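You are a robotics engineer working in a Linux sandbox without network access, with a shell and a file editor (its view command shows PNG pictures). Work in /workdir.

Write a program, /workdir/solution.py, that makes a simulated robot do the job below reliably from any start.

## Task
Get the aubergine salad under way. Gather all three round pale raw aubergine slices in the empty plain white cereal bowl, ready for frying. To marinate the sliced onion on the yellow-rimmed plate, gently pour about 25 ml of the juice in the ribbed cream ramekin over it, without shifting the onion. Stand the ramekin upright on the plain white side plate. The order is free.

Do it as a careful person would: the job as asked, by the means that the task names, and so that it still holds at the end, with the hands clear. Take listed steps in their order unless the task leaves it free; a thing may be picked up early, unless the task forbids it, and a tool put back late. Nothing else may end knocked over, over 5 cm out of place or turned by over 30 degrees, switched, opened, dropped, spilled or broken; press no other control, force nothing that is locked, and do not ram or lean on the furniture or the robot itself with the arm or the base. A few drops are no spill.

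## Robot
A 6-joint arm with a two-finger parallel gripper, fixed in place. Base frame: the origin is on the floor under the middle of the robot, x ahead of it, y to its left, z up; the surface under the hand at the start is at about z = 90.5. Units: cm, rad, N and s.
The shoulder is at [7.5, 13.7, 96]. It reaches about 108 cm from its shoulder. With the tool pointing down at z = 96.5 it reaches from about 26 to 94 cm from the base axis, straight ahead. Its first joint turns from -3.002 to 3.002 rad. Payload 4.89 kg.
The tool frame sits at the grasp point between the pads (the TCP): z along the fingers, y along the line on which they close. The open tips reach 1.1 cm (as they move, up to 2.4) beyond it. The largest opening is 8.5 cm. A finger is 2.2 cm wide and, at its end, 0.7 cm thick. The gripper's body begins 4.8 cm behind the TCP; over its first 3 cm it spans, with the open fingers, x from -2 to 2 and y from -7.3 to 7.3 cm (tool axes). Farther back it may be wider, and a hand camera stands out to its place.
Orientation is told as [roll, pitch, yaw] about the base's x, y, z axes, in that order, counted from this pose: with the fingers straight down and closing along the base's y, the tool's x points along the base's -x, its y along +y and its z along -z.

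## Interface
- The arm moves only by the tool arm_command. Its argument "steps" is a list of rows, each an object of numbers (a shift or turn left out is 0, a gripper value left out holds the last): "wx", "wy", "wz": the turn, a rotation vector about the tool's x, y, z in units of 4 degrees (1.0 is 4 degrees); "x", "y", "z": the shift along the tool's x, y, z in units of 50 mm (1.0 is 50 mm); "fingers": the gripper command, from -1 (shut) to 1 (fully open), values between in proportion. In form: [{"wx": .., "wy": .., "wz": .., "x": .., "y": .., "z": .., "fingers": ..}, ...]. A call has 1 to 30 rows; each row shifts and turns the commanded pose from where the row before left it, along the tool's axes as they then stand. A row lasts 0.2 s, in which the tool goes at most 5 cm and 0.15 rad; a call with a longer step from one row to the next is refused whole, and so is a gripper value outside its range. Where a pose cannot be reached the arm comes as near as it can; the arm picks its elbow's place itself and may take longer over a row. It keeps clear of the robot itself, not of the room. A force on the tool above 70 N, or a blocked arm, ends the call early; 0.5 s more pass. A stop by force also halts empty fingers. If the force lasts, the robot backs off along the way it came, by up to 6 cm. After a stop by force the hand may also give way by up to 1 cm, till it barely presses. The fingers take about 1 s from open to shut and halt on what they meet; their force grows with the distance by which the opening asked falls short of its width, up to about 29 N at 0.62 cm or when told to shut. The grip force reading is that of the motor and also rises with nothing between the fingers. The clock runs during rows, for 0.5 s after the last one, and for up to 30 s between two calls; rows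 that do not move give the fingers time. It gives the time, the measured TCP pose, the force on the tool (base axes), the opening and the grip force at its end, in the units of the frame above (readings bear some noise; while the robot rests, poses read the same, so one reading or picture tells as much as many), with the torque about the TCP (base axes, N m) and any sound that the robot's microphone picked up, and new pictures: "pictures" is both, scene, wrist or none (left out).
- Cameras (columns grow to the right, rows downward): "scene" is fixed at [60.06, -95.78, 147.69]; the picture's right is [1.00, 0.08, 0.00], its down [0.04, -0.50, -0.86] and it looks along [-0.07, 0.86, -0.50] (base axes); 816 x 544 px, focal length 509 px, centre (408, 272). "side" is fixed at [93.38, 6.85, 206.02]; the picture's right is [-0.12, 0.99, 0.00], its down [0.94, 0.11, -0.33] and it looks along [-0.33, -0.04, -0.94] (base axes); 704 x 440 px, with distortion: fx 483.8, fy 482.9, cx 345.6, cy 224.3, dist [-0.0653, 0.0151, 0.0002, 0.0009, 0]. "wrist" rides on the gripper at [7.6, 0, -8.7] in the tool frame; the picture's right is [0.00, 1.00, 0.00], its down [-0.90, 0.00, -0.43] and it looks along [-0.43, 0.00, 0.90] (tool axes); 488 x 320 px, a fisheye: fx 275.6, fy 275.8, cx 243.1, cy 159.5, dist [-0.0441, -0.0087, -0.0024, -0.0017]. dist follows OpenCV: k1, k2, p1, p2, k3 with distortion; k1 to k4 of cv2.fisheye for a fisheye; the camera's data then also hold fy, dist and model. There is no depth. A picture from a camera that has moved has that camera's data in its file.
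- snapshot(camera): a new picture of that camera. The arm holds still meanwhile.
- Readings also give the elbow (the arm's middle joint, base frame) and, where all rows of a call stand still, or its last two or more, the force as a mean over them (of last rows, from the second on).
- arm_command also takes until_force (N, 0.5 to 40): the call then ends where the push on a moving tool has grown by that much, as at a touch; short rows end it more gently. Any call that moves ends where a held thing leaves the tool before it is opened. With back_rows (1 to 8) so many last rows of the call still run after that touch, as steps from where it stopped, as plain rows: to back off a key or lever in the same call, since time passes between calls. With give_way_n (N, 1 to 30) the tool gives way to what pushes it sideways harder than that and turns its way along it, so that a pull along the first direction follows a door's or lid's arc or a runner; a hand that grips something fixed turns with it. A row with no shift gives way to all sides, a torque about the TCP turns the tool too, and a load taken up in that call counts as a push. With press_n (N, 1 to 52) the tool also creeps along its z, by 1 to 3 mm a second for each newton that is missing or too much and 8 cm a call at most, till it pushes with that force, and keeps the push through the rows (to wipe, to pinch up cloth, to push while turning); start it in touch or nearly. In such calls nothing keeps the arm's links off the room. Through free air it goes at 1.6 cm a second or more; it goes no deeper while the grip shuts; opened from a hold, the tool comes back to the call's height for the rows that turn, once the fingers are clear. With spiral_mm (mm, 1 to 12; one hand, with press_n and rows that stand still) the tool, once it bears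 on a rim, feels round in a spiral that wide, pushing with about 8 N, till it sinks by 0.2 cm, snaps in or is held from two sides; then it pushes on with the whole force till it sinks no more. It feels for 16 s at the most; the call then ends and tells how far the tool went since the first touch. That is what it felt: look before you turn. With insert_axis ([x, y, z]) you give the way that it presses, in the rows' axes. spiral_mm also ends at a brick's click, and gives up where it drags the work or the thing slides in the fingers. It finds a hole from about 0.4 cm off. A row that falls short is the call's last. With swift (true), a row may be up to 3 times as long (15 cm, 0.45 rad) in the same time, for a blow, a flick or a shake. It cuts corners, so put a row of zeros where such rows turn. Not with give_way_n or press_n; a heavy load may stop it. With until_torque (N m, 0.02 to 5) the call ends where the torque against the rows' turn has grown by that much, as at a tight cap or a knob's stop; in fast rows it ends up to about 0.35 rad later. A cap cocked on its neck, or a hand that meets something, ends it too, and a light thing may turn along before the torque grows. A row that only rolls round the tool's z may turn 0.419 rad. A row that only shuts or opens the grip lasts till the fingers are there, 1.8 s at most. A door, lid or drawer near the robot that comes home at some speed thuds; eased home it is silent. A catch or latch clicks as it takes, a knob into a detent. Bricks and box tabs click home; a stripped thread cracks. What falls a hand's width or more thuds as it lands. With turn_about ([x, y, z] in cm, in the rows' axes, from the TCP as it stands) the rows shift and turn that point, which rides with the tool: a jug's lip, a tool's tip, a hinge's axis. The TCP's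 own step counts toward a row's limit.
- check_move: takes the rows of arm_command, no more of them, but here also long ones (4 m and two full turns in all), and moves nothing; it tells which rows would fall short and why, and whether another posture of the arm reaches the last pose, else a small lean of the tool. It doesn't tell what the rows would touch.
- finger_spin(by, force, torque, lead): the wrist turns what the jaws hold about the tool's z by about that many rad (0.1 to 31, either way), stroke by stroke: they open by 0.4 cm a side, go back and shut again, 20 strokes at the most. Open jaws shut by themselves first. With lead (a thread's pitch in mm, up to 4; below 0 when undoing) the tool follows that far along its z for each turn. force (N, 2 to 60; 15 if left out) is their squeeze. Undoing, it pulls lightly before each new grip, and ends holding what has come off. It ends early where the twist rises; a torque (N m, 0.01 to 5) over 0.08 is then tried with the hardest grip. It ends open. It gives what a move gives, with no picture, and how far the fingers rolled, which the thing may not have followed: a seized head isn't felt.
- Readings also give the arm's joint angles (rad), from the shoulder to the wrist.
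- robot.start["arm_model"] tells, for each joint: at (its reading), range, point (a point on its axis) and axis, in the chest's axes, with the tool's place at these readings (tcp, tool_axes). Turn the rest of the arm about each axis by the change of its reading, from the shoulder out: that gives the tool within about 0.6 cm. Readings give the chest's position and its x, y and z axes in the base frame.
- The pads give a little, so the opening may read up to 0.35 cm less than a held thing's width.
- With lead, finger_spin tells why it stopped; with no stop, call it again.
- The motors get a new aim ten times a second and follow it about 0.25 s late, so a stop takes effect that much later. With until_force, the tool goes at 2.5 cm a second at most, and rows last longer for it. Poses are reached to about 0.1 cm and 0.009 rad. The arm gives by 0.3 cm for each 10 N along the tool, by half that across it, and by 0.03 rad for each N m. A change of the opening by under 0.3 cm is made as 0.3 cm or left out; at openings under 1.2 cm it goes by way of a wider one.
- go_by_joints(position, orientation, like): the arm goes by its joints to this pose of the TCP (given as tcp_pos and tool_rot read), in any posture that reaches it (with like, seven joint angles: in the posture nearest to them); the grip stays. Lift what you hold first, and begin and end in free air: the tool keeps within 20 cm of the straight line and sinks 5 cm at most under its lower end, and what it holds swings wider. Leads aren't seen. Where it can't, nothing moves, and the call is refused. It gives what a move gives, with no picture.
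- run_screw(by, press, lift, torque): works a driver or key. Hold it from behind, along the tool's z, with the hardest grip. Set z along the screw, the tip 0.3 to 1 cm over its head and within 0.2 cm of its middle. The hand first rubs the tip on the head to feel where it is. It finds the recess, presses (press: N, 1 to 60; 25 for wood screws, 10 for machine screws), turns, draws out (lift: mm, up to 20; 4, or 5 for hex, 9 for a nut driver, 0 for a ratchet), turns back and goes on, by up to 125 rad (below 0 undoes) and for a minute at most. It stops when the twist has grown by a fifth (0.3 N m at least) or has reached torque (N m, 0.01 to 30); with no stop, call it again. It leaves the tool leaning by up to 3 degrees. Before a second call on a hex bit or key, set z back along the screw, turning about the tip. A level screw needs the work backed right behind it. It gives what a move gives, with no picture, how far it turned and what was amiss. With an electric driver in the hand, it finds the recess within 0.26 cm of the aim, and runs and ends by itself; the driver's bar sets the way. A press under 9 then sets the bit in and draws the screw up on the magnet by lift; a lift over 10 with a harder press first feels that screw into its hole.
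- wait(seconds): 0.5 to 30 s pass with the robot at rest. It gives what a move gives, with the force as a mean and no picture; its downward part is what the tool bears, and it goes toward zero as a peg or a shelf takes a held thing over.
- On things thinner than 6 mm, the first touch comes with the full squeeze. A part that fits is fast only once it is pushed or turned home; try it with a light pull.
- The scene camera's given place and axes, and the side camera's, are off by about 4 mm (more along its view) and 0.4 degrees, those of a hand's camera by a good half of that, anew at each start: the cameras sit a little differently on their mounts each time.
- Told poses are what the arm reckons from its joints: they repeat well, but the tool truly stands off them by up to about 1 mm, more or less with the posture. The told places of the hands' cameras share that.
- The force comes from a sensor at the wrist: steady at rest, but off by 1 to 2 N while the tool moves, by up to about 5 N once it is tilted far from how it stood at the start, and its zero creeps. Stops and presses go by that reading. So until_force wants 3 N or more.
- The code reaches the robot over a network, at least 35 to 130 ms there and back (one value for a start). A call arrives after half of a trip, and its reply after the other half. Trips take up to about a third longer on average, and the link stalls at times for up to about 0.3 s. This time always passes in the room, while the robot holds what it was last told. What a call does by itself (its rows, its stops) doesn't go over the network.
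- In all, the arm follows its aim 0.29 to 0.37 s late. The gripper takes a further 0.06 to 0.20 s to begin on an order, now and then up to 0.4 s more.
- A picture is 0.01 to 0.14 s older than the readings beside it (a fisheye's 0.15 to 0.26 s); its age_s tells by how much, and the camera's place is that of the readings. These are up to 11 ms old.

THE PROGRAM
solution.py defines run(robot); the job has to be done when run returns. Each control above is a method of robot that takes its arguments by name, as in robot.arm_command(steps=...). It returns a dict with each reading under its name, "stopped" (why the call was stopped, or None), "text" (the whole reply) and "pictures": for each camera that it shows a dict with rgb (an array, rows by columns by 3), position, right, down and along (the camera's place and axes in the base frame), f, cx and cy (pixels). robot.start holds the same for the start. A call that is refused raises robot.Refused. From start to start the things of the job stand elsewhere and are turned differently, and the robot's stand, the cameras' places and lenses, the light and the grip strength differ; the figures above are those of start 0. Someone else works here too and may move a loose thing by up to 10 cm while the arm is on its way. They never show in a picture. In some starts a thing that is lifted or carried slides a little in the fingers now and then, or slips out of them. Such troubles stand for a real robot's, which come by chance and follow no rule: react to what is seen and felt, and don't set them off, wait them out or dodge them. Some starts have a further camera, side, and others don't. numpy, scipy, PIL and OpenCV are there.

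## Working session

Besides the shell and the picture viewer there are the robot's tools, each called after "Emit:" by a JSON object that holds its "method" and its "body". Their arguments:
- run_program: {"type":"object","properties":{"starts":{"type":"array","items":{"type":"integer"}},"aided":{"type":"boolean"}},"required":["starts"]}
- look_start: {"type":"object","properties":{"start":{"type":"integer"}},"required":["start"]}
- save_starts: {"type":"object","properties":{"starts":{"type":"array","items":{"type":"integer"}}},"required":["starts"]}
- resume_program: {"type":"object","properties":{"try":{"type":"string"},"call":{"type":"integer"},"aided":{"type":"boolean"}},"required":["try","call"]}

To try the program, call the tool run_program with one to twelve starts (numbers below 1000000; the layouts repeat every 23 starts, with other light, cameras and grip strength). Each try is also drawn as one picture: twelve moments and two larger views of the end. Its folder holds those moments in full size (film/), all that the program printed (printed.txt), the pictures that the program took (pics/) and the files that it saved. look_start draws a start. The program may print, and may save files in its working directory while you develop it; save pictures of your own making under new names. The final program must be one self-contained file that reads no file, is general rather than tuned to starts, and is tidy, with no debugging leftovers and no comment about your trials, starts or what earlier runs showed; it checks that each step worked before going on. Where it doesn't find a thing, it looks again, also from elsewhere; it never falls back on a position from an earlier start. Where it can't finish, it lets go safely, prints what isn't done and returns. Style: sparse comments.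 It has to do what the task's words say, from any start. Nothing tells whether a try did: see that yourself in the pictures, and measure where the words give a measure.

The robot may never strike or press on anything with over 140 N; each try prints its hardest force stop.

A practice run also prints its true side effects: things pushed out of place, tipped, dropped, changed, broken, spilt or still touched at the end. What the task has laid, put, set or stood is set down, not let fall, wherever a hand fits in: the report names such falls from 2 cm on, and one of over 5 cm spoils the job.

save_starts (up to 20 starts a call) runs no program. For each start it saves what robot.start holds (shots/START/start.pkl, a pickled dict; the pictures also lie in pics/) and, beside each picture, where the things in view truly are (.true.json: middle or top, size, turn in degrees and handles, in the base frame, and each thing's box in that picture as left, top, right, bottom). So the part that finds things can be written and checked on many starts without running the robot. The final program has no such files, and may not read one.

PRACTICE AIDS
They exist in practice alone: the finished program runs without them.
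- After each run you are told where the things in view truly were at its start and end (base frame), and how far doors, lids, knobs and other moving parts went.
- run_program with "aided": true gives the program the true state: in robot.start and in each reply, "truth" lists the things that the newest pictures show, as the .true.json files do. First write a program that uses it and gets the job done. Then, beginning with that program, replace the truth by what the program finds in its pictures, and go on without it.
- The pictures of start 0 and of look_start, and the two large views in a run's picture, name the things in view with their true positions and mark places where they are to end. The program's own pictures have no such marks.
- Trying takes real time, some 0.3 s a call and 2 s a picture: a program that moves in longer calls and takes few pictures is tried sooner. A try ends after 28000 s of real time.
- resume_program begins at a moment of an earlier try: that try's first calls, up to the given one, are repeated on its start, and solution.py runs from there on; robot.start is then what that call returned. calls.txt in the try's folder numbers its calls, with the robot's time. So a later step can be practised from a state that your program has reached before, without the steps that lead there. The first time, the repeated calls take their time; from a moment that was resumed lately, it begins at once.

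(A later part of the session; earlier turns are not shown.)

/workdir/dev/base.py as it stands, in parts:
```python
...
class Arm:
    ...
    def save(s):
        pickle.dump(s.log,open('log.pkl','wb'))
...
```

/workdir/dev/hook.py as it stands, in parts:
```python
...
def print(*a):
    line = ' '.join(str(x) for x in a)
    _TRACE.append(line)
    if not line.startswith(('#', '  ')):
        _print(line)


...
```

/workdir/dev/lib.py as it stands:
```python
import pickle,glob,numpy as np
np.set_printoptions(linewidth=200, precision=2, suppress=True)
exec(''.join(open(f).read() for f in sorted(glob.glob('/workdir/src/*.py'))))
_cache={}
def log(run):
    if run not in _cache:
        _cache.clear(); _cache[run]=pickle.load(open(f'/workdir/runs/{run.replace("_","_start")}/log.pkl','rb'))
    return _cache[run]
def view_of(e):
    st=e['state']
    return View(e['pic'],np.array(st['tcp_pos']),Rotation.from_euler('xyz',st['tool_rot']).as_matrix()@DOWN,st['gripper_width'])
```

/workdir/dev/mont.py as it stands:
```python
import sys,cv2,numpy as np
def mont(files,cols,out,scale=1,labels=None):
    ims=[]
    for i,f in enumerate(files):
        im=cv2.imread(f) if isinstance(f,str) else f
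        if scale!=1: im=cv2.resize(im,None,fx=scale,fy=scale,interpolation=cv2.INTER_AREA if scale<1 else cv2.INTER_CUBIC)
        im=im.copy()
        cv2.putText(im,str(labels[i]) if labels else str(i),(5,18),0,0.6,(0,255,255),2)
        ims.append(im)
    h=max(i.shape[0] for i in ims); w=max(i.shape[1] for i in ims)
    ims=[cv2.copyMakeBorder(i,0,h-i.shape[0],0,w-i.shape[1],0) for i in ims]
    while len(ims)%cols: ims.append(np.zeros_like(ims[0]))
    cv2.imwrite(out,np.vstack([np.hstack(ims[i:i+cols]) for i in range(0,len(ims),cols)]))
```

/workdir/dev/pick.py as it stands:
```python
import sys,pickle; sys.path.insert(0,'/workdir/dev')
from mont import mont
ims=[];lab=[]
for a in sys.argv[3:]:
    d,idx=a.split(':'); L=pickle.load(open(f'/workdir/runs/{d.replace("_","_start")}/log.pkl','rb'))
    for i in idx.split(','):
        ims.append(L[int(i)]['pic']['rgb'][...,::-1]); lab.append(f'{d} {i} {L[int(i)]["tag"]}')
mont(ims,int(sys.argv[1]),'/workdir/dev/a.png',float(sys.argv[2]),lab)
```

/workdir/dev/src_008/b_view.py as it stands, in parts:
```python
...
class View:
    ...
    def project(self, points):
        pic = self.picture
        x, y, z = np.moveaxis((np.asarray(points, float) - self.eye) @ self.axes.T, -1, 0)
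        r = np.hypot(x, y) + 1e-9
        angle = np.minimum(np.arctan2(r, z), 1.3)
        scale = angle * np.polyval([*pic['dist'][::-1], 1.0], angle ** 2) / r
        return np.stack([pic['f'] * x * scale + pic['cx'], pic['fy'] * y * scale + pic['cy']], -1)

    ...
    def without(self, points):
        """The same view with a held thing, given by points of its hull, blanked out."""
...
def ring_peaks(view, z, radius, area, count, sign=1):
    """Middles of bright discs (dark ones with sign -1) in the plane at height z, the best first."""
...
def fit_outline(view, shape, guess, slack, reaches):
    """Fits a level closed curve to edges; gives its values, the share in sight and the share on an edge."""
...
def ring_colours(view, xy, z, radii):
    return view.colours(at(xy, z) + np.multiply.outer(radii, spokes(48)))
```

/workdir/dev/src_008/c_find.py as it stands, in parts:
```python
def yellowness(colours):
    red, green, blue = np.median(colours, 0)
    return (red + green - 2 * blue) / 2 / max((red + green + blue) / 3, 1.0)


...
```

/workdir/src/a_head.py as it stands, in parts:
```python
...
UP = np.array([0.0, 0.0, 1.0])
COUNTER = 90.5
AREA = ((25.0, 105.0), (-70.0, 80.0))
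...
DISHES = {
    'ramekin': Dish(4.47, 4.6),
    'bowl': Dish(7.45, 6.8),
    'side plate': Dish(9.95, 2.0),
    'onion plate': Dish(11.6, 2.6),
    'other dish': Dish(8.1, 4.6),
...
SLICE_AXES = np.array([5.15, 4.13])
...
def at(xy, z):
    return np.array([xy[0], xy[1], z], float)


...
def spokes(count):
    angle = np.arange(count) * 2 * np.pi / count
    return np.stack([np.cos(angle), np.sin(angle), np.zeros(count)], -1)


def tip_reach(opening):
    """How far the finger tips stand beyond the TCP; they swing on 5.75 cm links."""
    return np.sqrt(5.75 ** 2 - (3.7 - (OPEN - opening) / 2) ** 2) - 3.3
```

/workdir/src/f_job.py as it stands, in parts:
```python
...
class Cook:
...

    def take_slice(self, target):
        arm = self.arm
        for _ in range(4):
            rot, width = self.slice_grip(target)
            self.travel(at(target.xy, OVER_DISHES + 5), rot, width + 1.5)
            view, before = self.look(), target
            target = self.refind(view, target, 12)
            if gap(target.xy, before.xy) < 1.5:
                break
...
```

View /workdir/runs/023_start46/film/03_50s.png

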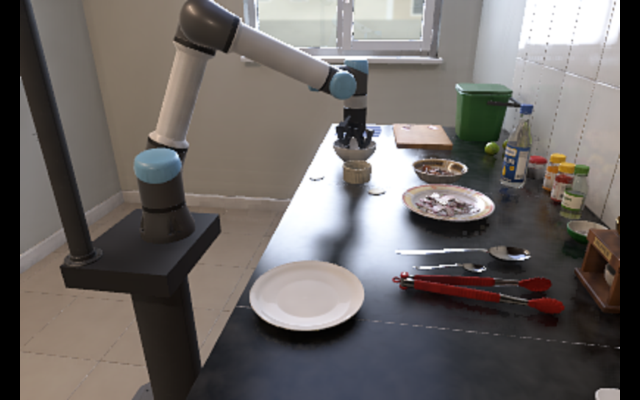

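```bash
cd /workdir && python3 - <<'E'
import re,glob,numpy as np
# force readings during each carry
for f in sorted(glob.glob('runs/023_start*/trace.txt')):
    cur=[];out=[]
    for l in open(f):
        m=re.match(r'#(\d+) t([\d.]+) (\S*) n(\d+) p\[(.*?)\] r\[(.*?)\] F\[(.*?)\] w([\d.]+) g([\d.]+)(.*)',l)
        if not m: continue
        if m[3].startswith('lay_slice') and float(m[8])<4.6: cur.append(float(m[9]))
        elif cur: out.append(' '.join(map(str,cur[:12]))); cur=[]
    print(f[14:16],' | '.join(out))
E
```

```text
40 0.8 0.5 0.6 0.8 0.7 | 0.5 0.9 0.3 0.1 0.3 | 0.1 0.1 0.0 0.3 0.3
41 0.7 0.3 0.8 0.2 0.9 | 1.0 1.1 0.9 0.5 0.5 | 0.6 1.0 0.5 0.5 0.8
42 0.8 1.0 0.8 0.8 1.2 | 0.6 1.0 1.0 0.5 1.3 | 0.2 1.7 0.3 1.0 0.9
43 0.8 1.5 1.1 0.8 0.5 | 0.5 0.3 0.6 0.4 0.6 | 0.8 0.5 0.5 0.6 0.9
44 1.0 1.4 0.9 0.6 0.9 | 0.4 0.6 0.6 0.8 0.7 | 0.2 0.5 0.6 0.5 0.5
45 0.4 1.0 0.5 1.2 1.1 | 0.6 1.0 0.5 0.6 0.8 | 0.8 1.1 1.1 1.3 0.8
46 0.5 0.9 0.9 0.5 0.1 | 1.2 0.9 0.5 0.7 1.0 | 1.1 1.3 0.9 0.7 0.6
47 0.7 0.6 1.0 1.0 0.9 | 1.0 0.6 1.1 0.8 0.9
48 0.9 0.9 0.6 0.3 1.2 0.8 0.7 0.5 | 0.5 0.0 0.7 0.0 1.0 | 0.8 0.6 1.0 0.8 0.4
49 1.0 0.9 0.9 0.9 0.6 | 1.0 0.7 0.7 0.8 0.7 | 0.6 0.8 0.6 0.8 0.9
50 0.8 1.2 0.8 0.9 0.9 | 1.0 0.3 1.2 0.5 1.3 | 1.0 0.8 0.8 0.4 1.0
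51 1.3 0.5 1.0 1.2 0.8 | 1.0 0.5 1.0 1.1 0.6 | 1.6 0.4 1.3 0.5 1.2
```

```bash
cd /workdir/dev && cat > t2.py <<'E'
from lib import *
import os
rows=[]
for d in sorted(glob.glob('/workdir/runs/023_start*')+glob.glob('/workdir/runs/019_start*')):
    run=os.path.basename(d).replace('start','')
    ref=None
    for i,e in enumerate(log(run)):
        st=e['state']
        if e['who'].startswith('take_slice') and st['tcp_pos'][2]<95:
            v=view_of(e); c=ring_colours(v,v.tcp,COUNTER+0.6,[0.4,0.8,1.2]); ref=yellowness(c),np.median(c.mean(1))
        elif e['who'].startswith('lay_slice') and ref:
            v=view_of(e); top=v.tcp+v.rot[:,2]*(tip_reach(st['gripper_width'])-0.5)
            c=ring_colours(v,top,top[2],[0.4,0.8,1.2])
            rows.append((run,i,'hover' in e['who'],ref[0],ref[1],yellowness(c),np.median(c.mean(1))))
for held in (True,False):
    a=np.array([r[3:] for r in rows if r[2]==held])
    print(held,len(a))
    for name,x in (('ref',a[:,0]),('yel',a[:,2]),('diff',a[:,2]-a[:,0]),('bright',a[:,3])):
        print('  ',name,np.percentile(x,[0,2,10,50,90,98,100]))
print(sorted([(round(r[5]-r[3],2),r[0],r[1]) for r in rows if r[2]])[:5])
print(sorted([(round(r[5]-r[3],2),r[0],r[1]) for r in rows if not r[2]])[-5:])
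E
python3 t2.py
```

```text
True 95
   ref [-0.07 -0.03 -0.03  0.13  0.21  0.24  0.29]
   yel [-0.07 -0.04  0.    0.08  0.23  0.27  0.31]
   diff [-0.17 -0.14 -0.09  0.02  0.07  0.09  0.09]
   bright [119.12 126.1  144.5  191.93 252.69 254.08 254.09]
False 69
   ref [-0.07 -0.03  0.01  0.16  0.23  0.25  0.29]
   yel [-0.14 -0.12 -0.1  -0.    0.06  0.07  0.08]
   diff [-0.25 -0.25 -0.22 -0.16 -0.07 -0.01  0.  ]
   bright [137.79 139.6  153.94 227.76 254.59 254.8  254.82]
[(np.float32(-0.17), '019_48', 5), (np.float32(-0.17), '023_48', 8), (np.float32(-0.14), '023_48', 5), (np.float32(-0.12), '023_44', 9), (np.float32(-0.12), '023_51', 5)]
[(np.float32(-0.04), '019_48', 14), (np.float32(-0.02), '023_45', 17), (np.float32(-0.01), '019_43', 6), (np.float32(-0.0), '019_50', 14), (np.float32(0.0), '023_43', 6)]
```

```bash
cd /workdir && python3 dev/pick.py 3 1 019_48:5 023_48:8,6,7 023_44:9 023_51:5 023_45:17 019_43:6 019_50:14; grep -h "laid" runs/023_start*/trace.txt runs/019_start*/trace.txt | grep "^  " | awk '{printf "%.2f ", $(NF-1)-$NF}' | tr ' ' '\n' | sort -n | head -20 | tr '\n' ' '
```

```text
0.05 0.07 0.10 0.10 0.11 0.12 0.12 0.12 0.12 0.12 0.13 0.13 0.13 0.13 0.13 0.13 0.14 0.14 0.14 0.15 
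```

View /workdir/dev/a.png

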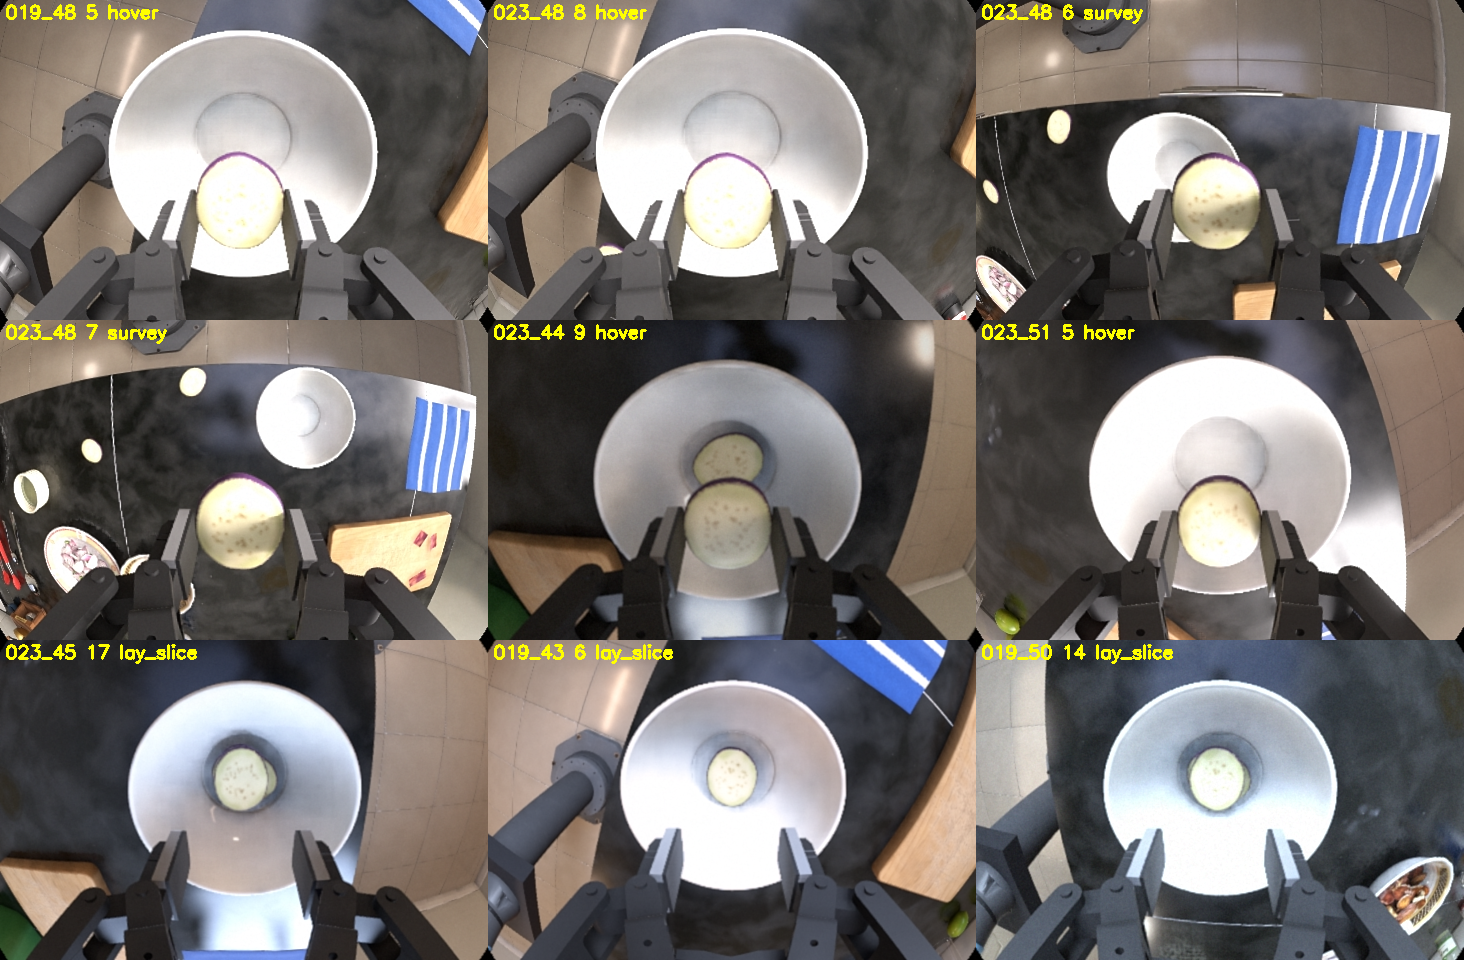

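```bash
cd /workdir/dev && cat > t3.py <<'E'
from lib import *
import os
def skin(view, opening):
    out = spokes(48)[np.arange(-7, 8)]
    edge = out * [SLICE_AXES[0] / 2, opening / 2, 0] + [0, 0, tip_reach(opening) - 0.5]
    shifts = np.arange(-0.7, 0.7, 0.1)[:, None, None] * [1, 0, 0]
    pixels = (view.project(view.tcp + (edge + shifts + step) @ view.rot.T) for step in (-0.3 * out, 0.3 * UP))
    flesh, dark = (map_coordinates(view.rgb[..., 1], [p[..., 1], p[..., 0]], order=1) + 10 for p in pixels)
    return np.percentile(1 - dark / flesh, 25, axis=1).max()
rows=[]
for d in sorted(glob.glob('/workdir/runs/023_start*')+glob.glob('/workdir/runs/019_start*')):
    run=os.path.basename(d).replace('start','')
    for i,e in enumerate(log(run)):
        st=e['state']
        held=e['who'].startswith('lay_slice>hover')
        if held or (e['who'].split('>')[0] in('lay_slice','take_slice','survey') and st['tcp_pos'][2]>96):
            rows.append((round(float(skin(view_of(e),st['gripper_width'] if held else 4.08)),2),held,run,i))
print(sum(r[1] for r in rows),len(rows))
print(sorted(r for r in rows if r[1])[:8])
print(sorted(r for r in rows if not r[1])[-12:])
E
python3 t3.py
```

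```text
95 497
[(0.0, True, '023_43', 12), (0.01, True, '019_43', 12), (0.01, True, '019_50', 13), (0.01, True, '023_50', 13), (0.02, True, '023_47', 30), (0.03, True, '019_47', 45), (0.03, True, '023_47', 14), (0.03, True, '023_47', 22)]
[(0.08, False, '019_47', 22), (0.08, False, '019_47', 35), (0.08, False, '023_41', 7), (0.09, False, '019_44', 49), (0.09, False, '019_48', 1), (0.1, False, '019_51', 1), (0.1, False, '023_43', 22), (0.1, False, '023_48', 1), (0.1, False, '023_51', 1), (0.25, False, '019_45', 22), (0.29, False, '019_40', 1), (0.34, False, '023_40', 1)]
```

```bash
cd /workdir/dev && cat > t4.py <<'E'
from lib import *
from mont import mont
ims=[]
for run,i in (('023_43',12),('019_50',13),('023_47',30),('023_44',9),('023_40',1),('019_45',22)):
    e=log(run)[i]; view=view_of(e); opening=e['state']['gripper_width'] if 'hover' in e['who'] else 4.08
    out = spokes(48)[np.arange(-7, 8)]
    edge = out * [SLICE_AXES[0] / 2, opening / 2, 0] + [0, 0, tip_reach(opening) - 0.5]
    im=cv2.resize(e['pic']['rgb'][110:270,160:320,::-1],None,fx=3,fy=3,interpolation=cv2.INTER_CUBIC)
    for step,c in ((-0.3*out,(0,0,255)),(0.3*UP,(0,255,0))):
        for p in view.project(view.tcp+(edge+step)@view.rot.T):
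            cv2.circle(im,tuple(np.int32((p-[160,110]+0.5)*3)),2,c,-1)
    ims.append(im)
mont(ims,3,'/workdir/dev/a.png',1.0,['']*6)
E
python3 t4.py
```

```text
(no output)
```

View /workdir/dev/a.png

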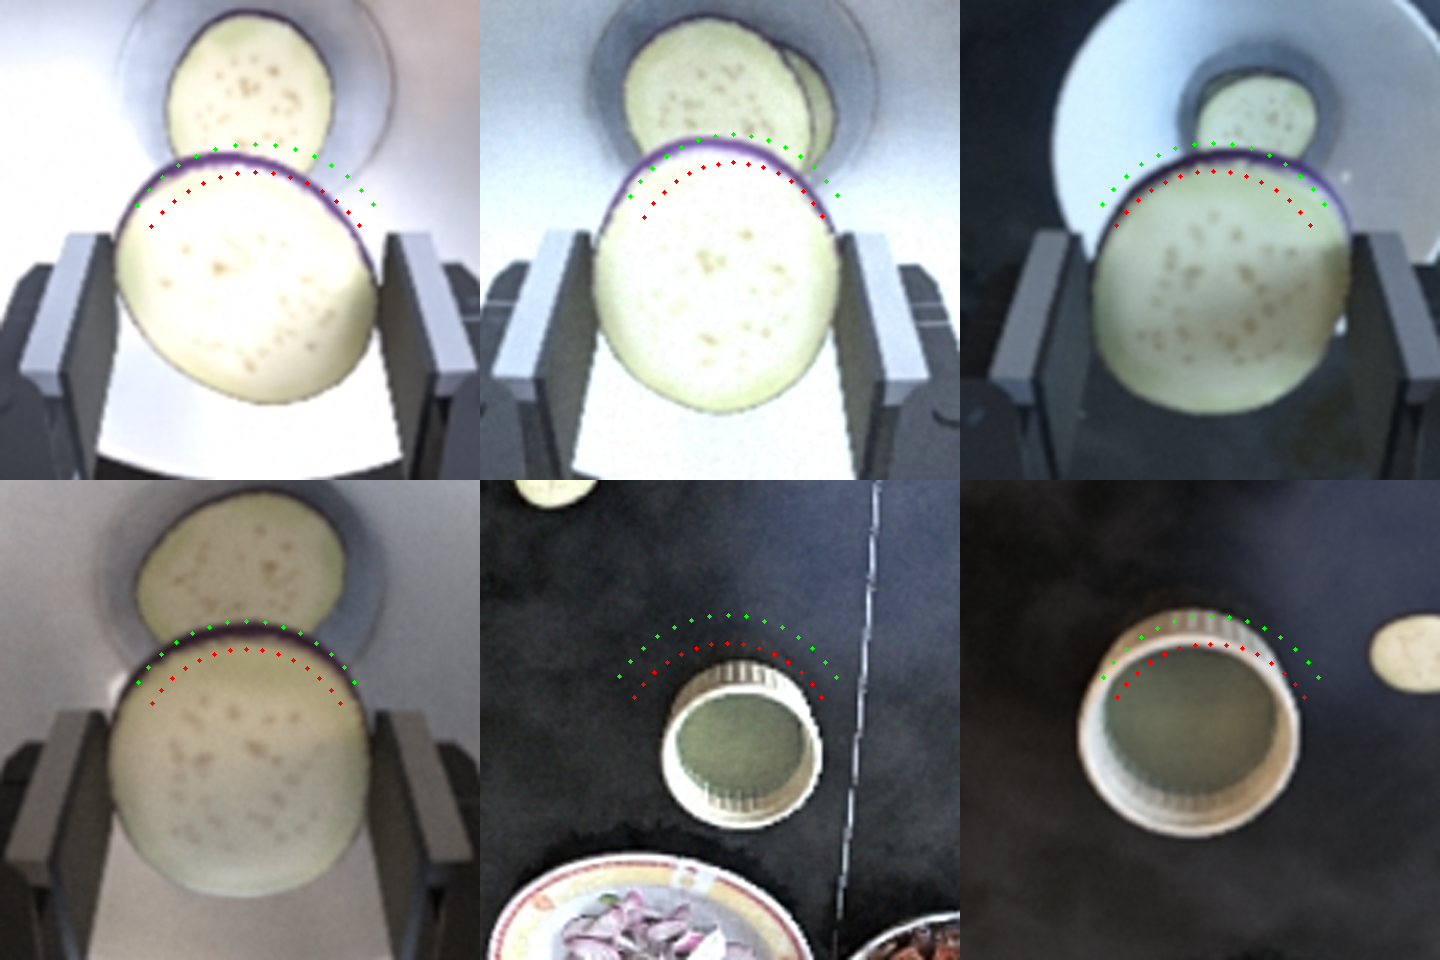

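```bash
cd /workdir/dev && cat > t3.py <<'E'
from lib import *
import os
def skin(view, opening):
    rays = spokes(48)[np.arange(-6, 7), None] * np.arange(1.0, 3.6, 0.06)[:, None] + [0, 0, tip_reach(opening) - 0.5]
    pixels = np.int32(np.round(view.project(view.tcp + rays @ view.rot.T)))
    red, green, blue = np.moveaxis(view.rgb[pixels[..., 1], pixels[..., 0]] + 15, -1, 0)
    flesh=np.median(green[:,:10],1)
    purple=(red+blue)/2/green
    return (np.percentile(1 - green[:,10:].min(1) / flesh, 25), np.percentile(purple[:,10:].max(1)-np.median(purple[:,:10],1),25), np.median(flesh))
rows=[];V=[]
for d in sorted(glob.glob('/workdir/runs/023_start*')+glob.glob('/workdir/runs/019_start*')):
    run=os.path.basename(d).replace('start','')
    for i,e in enumerate(log(run)):
        st=e['state']
        held=e['who'].startswith('lay_slice>hover')
        if held or (e['who'].split('>')[0] in('lay_slice','take_slice','survey') and st['tcp_pos'][2]>96):
            rows.append((*np.round(np.float64(skin(view_of(e),st['gripper_width'] if held else 4.08)),2).tolist(),held,run,i))
for k in (0,1):
    print(sorted((r for r in rows if r[3]),key=lambda r:r[k])[:5])
    print(sorted((r for r in rows if not r[3] and r[2]>100 and r[0]>0.25),key=lambda r:r[k])[-8:])
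print(min(r[2] for r in rows if r[3]))
E
python3 t3.py
```

```text
[(0.42, 0.15, 200.94, True, '023_43', 29), (0.43, 0.14, 205.13, True, '019_43', 29), (0.43, 0.15, 223.42, True, '023_50', 5), (0.46, 0.22, 269.27, True, '019_50', 9), (0.46, 0.19, 269.07, True, '023_50', 13)]
[(0.34, 0.12, 177.91, False, '023_46', 34), (0.35, 0.12, 161.55, False, '019_44', 89), (0.36, 0.12, 172.83, False, '019_44', 31), (0.37, 0.04, 166.86, False, '019_45', 25), (0.37, 0.12, 209.03, False, '023_46', 16), (0.44, 0.12, 108.36, False, '019_45', 22), (0.51, 0.12, 135.21, False, '023_40', 1), (0.52, 0.11, 135.22, False, '019_40', 1)]
[(0.51, 0.11, 258.84, True, '019_42', 5), (0.53, 0.11, 249.92, True, '019_42', 13), (0.53, 0.12, 192.72, True, '019_41', 5), (0.6, 0.12, 193.2, True, '019_46', 5), (0.57, 0.13, 174.05, True, '019_46', 9)]
[(0.28, 0.11, 155.7, False, '019_44', 56), (0.36, 0.12, 172.83, False, '019_44', 31), (0.32, 0.12, 162.65, False, '019_44', 76), (0.35, 0.12, 161.55, False, '019_44', 89), (0.44, 0.12, 108.36, False, '019_45', 22), (0.51, 0.12, 135.21, False, '023_40', 1), (0.37, 0.12, 209.03, False, '023_46', 16), (0.34, 0.12, 177.91, False, '023_46', 34)]
148.45
```

```bash
cd /workdir/dev && cat > t5.py <<'E'
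from lib import *
import os,re,sys
from multiprocessing import Pool
def feats(view, xy):
    radius, height = DISHES['bowl']
    middle, flank, brim, rim = (ring_colours(view, xy, COUNTER + height, np.linspace(a, b, 5) * radius) for a, b in ((0, 0.45), (0.5, 0.7), (0.78, 0.88), (0.92, 0.96)))
    if min(len(flank), len(brim), len(rim)) < 20: return None
    white = max(np.percentile(part.mean(1), 85) for part in (flank, brim, rim))
    light=lambda part: np.median(part.mean(1)) / white
    def even(part):
        low, high = np.percentile(part.mean(1), [15, 85]); return low / max(high, 1.0)
    wall=np.concatenate([ring_colours(view,xy,COUNTER+z,[r]) for r,z in ((4.4,2.6),(4.9,3.2),(5.4,3.9),(5.9,4.6),(6.4,5.4))])
    return [light(flank)+even(flank)-abs(yellowness(flank)), light(brim), even(brim), yellowness(flank), light(wall)+even(wall)-abs(yellowness(wall)), yellowness(wall)]
def work(d):
    run=os.path.basename(d).replace('start',''); rows=[]
    text=open(d+'/trace.txt').read()
    B=np.array([[float(x) for x in m.split(',')] for m in re.findall(r"'bowl': array\(\[(.*?)\]",text)+re.findall(r"spot bowl .*?array\(\[(.*?)\]",text)])
    radius,height=DISHES['bowl']; z=COUNTER+height-0.1
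    for i,e in enumerate(log(run)):
        if e['who'].split('>')[0] not in('lay_slice','take_slice','survey') or e['state']['tcp_pos'][2]<96 or i>30: continue
        v=view_of(e)
        if e['who'].startswith('lay_slice>hover'): v=v.without(v.tcp + v.rot[:, 2] * (tip_reach(e['state']['gripper_width']) - 0.5) + 2.8 * spokes(16))
        for xy in ring_peaks(v,z,radius,AREA,5):
            distance = np.linalg.norm(at(xy, z) - v.eye)
            rim = (radius + 0.002 * distance) * spokes(90)
            values, seen, sharp = fit_outline(v, lambda q: q + rim, at(xy, z), np.array([3, 3, 0.02 * distance]),(np.clip(round(300 / distance), 6, 18), 5, 3))
            if seen<0.2 or sharp<0.8 or abs(values[2] - z) / (0.8 + 0.035 * (v.eye[2] - z))>1: continue
            f=feats(v,values)
            if f: rows.append([np.linalg.norm(B-values[:2],axis=1).min()<2,distance,seen,*f,*values[:2],int(run[-2:]),i])
    return rows
if __name__=='__main__':
    a=np.array(sum(Pool(4).map(work,sorted(glob.glob('/workdir/runs/023_start*')+glob.glob('/workdir/runs/019_start*'))),[]),float)
    np.save('bowlfeat.npy',a)
    t=a[:,0]==1; print(t.sum(),(~t).sum())
    print('true dist seen plain lbrim ebrim yflank wall ywall')
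    print(a[t][np.argsort(a[t,3])[:6]]); print(a[t][np.argsort(a[t,7])[:6]]); print(a[~t][np.argsort(-a[~t,3])[:6]]); print(a[~t][np.argsort(-a[~t,7])[:6]])
E
nproc; time python3 t5.py
```

```text
2
259 161
true dist seen plain lbrim ebrim yflank wall ywall
[[ 1.   14.99  0.77  0.96  0.73  0.64 -0.2   1.34 -0.23 61.87 41.85 47.   29.  ]
 [ 1.   14.86  0.77  0.96  0.74  0.64 -0.2   1.32 -0.24 61.87 41.82 47.   17.  ]
 [ 1.   14.89  0.77  0.98  0.74  0.65 -0.2   1.38 -0.2  61.87 41.85 47.   21.  ]
 [ 1.   13.9   0.77  0.98  0.78  0.66 -0.2   1.45 -0.16 61.88 41.84 47.   25.  ]
 [ 1.   14.86  0.76  0.98  0.72  0.62 -0.2   1.29 -0.24 61.88 41.83 47.   13.  ]
 [ 1.   14.97  0.77  0.99  0.78  0.66 -0.2   1.45 -0.16 61.88 41.84 47.   25.  ]]
[[ 1.   35.79  0.48  1.49  0.85  0.75  0.05  0.73  0.18 57.34 41.39 49.   11.  ]
 [ 1.   44.54  0.36  1.83  0.97  0.91  0.06  0.74  0.15 59.47 48.36 44.    3.  ]
 [ 1.   44.6   0.33  1.84  0.97  0.9   0.06  0.74  0.15 59.49 48.36 44.    3.  ]
 [ 1.   35.86  0.5   1.5   0.86  0.71  0.06  0.77  0.16 57.39 41.4  49.   11.  ]
 [ 1.   30.12  0.23  1.76  0.94  0.88  0.01  0.83  0.16 55.74 46.97 51.    3.  ]
 [ 1.   27.79  0.64  1.23  0.94  0.66 -0.24  0.91 -0.22 61.87 41.86 47.   17.  ]]
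[[  0.    74.6    0.39   1.93   0.95   0.79   0.04   0.4    0.02 100.51 -51.78  46.    16.  ]
 [  0.    44.83   0.31   1.91   0.95   0.71   0.04   0.23   0.1   51.25 -21.28  51.    11.  ]
 [  0.    52.87   0.22   1.9    0.96   0.94   0.05   0.09   0.06  54.6  -35.55  45.    25.  ]
 [  0.    45.57   0.32   1.88   0.94   0.93   0.05   0.23   0.07  45.6  -21.8   49.    11.  ]
 [  0.    45.58   0.33   1.88   0.94   0.92   0.05   0.25   0.05  45.4  -21.38  49.    11.  ]
 [  0.    48.07   0.29   1.88   0.95   0.94   0.05   0.26   0.05  46.19 -20.7   49.    14.  ]]
[[ 0.   51.2   0.32  0.77  0.55  0.6  -0.13  1.1  -0.15 75.77 23.87 47.   27.  ]
 [ 0.   51.13  0.32  0.75  0.55  0.62 -0.08  1.08 -0.12 75.88 23.76 47.   15.  ]
 [ 0.   51.14  0.31  0.82  0.54  0.63 -0.06  1.07 -0.15 75.91 23.75 47.   23.  ]
 [ 0.   51.14  0.32  0.72  0.52  0.62 -0.07  1.05 -0.14 75.9  23.76 47.   19.  ]
 [ 0.   38.97  0.33  0.49  0.46  0.35  0.25  1.03 -0.12 76.06 23.95 47.   26.  ]
 [ 0.   39.21  0.33  0.46  0.45  0.36  0.2   1.03 -0.12 76.01 24.03 47.   30.  ]]
real	0m40.801s
user	1m10.855s
sys	0m5.456s
```

```bash
cd /workdir/dev && python3 - <<'E'
import numpy as np
np.set_printoptions(linewidth=200, precision=2, suppress=True)
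a=np.load('bowlfeat.npy'); t=a[:,0]==1
a[:,3]+=abs(a[:,6])-np.maximum(a[:,6],0)
print('true dist seen plain lbrim ebrim yflank wall ywall')
print(a[t][np.argsort(a[t,3])[:8]])
print('lbrim', np.sort(a[t,4])[:8], 'l+e', np.sort(a[t,4]+a[t,5])[:8])
n=a[~t&(a[:,9]>70)&(a[:,10]>12)]
print(len(n)); print(n[np.argsort(-n[:,3])[:6]]); print(np.sort(n[:,4]+n[:,5])[-8:])
n=a[~t&(a[:,1]<28)]; print(len(n)); print(n[np.argsort(-n[:,3])[:6]])
n=a[~t&(a[:,2]>0.7)]; print(len(n)); print(n[np.argsort(-n[:,3])[:6]])
E
```

```text
true dist seen plain lbrim ebrim yflank wall ywall
[[ 1.   37.71  0.79  1.    0.66  0.51  0.02  1.24 -0.07 55.91 38.31 46.   29.  ]
 [ 1.   14.88  0.77  1.02  0.67  0.58  0.05  1.16  0.03 57.87 41.46 49.   13.  ]
 [ 1.   14.87  0.78  1.06  0.67  0.56  0.04  1.17  0.02 57.87 41.49 49.   16.  ]
 [ 1.   14.9   0.78  1.11  0.75  0.54  0.03  1.17  0.03 50.45 49.55 48.   12.  ]
 [ 1.   17.03  0.81  1.11  0.68  0.55  0.06  1.24  0.   57.79 41.38 49.   10.  ]
 [ 1.   16.06  0.81  1.11  0.68  0.55  0.06  1.24  0.   57.79 41.38 49.   10.  ]
 [ 1.   17.07  0.81  1.12  0.67  0.55  0.05  1.23  0.01 57.76 41.36 49.   10.  ]
 [ 1.   14.84  0.77  1.14  0.81  0.56  0.    1.3  -0.03 53.27 42.76 42.   13.  ]]
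lbrim [0.54 0.66 0.67 0.67 0.67 0.67 0.67 0.67] l+e [1.16 1.22 1.22 1.22 1.23 1.25 1.25 1.25]
148
[[ 0.   68.64  0.62  1.23  0.6   0.37  0.08  0.62  0.14 79.74 18.11 50.    2.  ]
 [ 0.   68.67  0.62  1.22  0.62  0.36  0.11  0.65  0.09 79.71 18.08 50.    2.  ]
 [ 0.   75.88  0.39  1.12  0.49  0.4   0.04  0.63 -0.03 73.84 16.92 47.   26.  ]
 [ 0.   68.97  0.63  1.11  0.51  0.29  0.18  0.35  0.28 79.53 18.54 46.    2.  ]
 [ 0.   74.64  0.42  1.09  0.63  0.58  0.23  0.51  0.2  73.53 16.13 43.   23.  ]
 [ 0.   74.51  0.43  1.09  0.61  0.55  0.25  0.6   0.11 73.59 16.28 43.   23.  ]]
[1.23 1.24 1.25 1.3  1.31 1.35 1.36 1.39]
18
[[ 0.   26.95  0.51  0.68  0.47  0.54  0.27  0.28  0.24 79.34 22.57 50.    7.  ]
 [ 0.   26.9   0.52  0.63  0.47  0.51  0.31  0.42  0.17 79.88 22.65 50.    7.  ]
 [ 0.   24.3   0.69  0.55  0.55  0.27  0.28  0.76  0.12 86.16 23.62 40.    3.  ]
 [ 0.   24.26  0.69  0.51  0.54  0.26  0.29  0.74  0.13 86.17 23.62 40.    3.  ]
 [ 0.   26.68  0.44  0.48  0.47  0.35  0.28  1.01 -0.08 75.92 23.6  47.   16.  ]
 [ 0.   24.7   0.7   0.46  0.58  0.27  0.35  0.71  0.18 86.1  18.16 41.    7.  ]]
36
[[ 0.   69.57  0.9   0.96  0.69  0.43  0.28  0.49  0.2  75.4  23.38 42.    0.  ]
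 [ 0.   69.54  0.89  0.92  0.62  0.43  0.26  0.47  0.19 75.42 23.4  42.    0.  ]
 [ 0.   66.68  0.86  0.88  0.63  0.43  0.12  0.4   0.12 75.33 19.11 47.   22.  ]
 [ 0.   66.64  0.87  0.87  0.58  0.44  0.13  0.5   0.05 75.28 19.05 47.    0.  ]
 [ 0.   66.64  0.87  0.86  0.58  0.44  0.13  0.5   0.05 75.28 19.05 47.    0.  ]
 [ 0.   51.36  0.78  0.7   0.45  0.45  0.2   0.35  0.14 76.42 19.64 47.   27.  ]]
```

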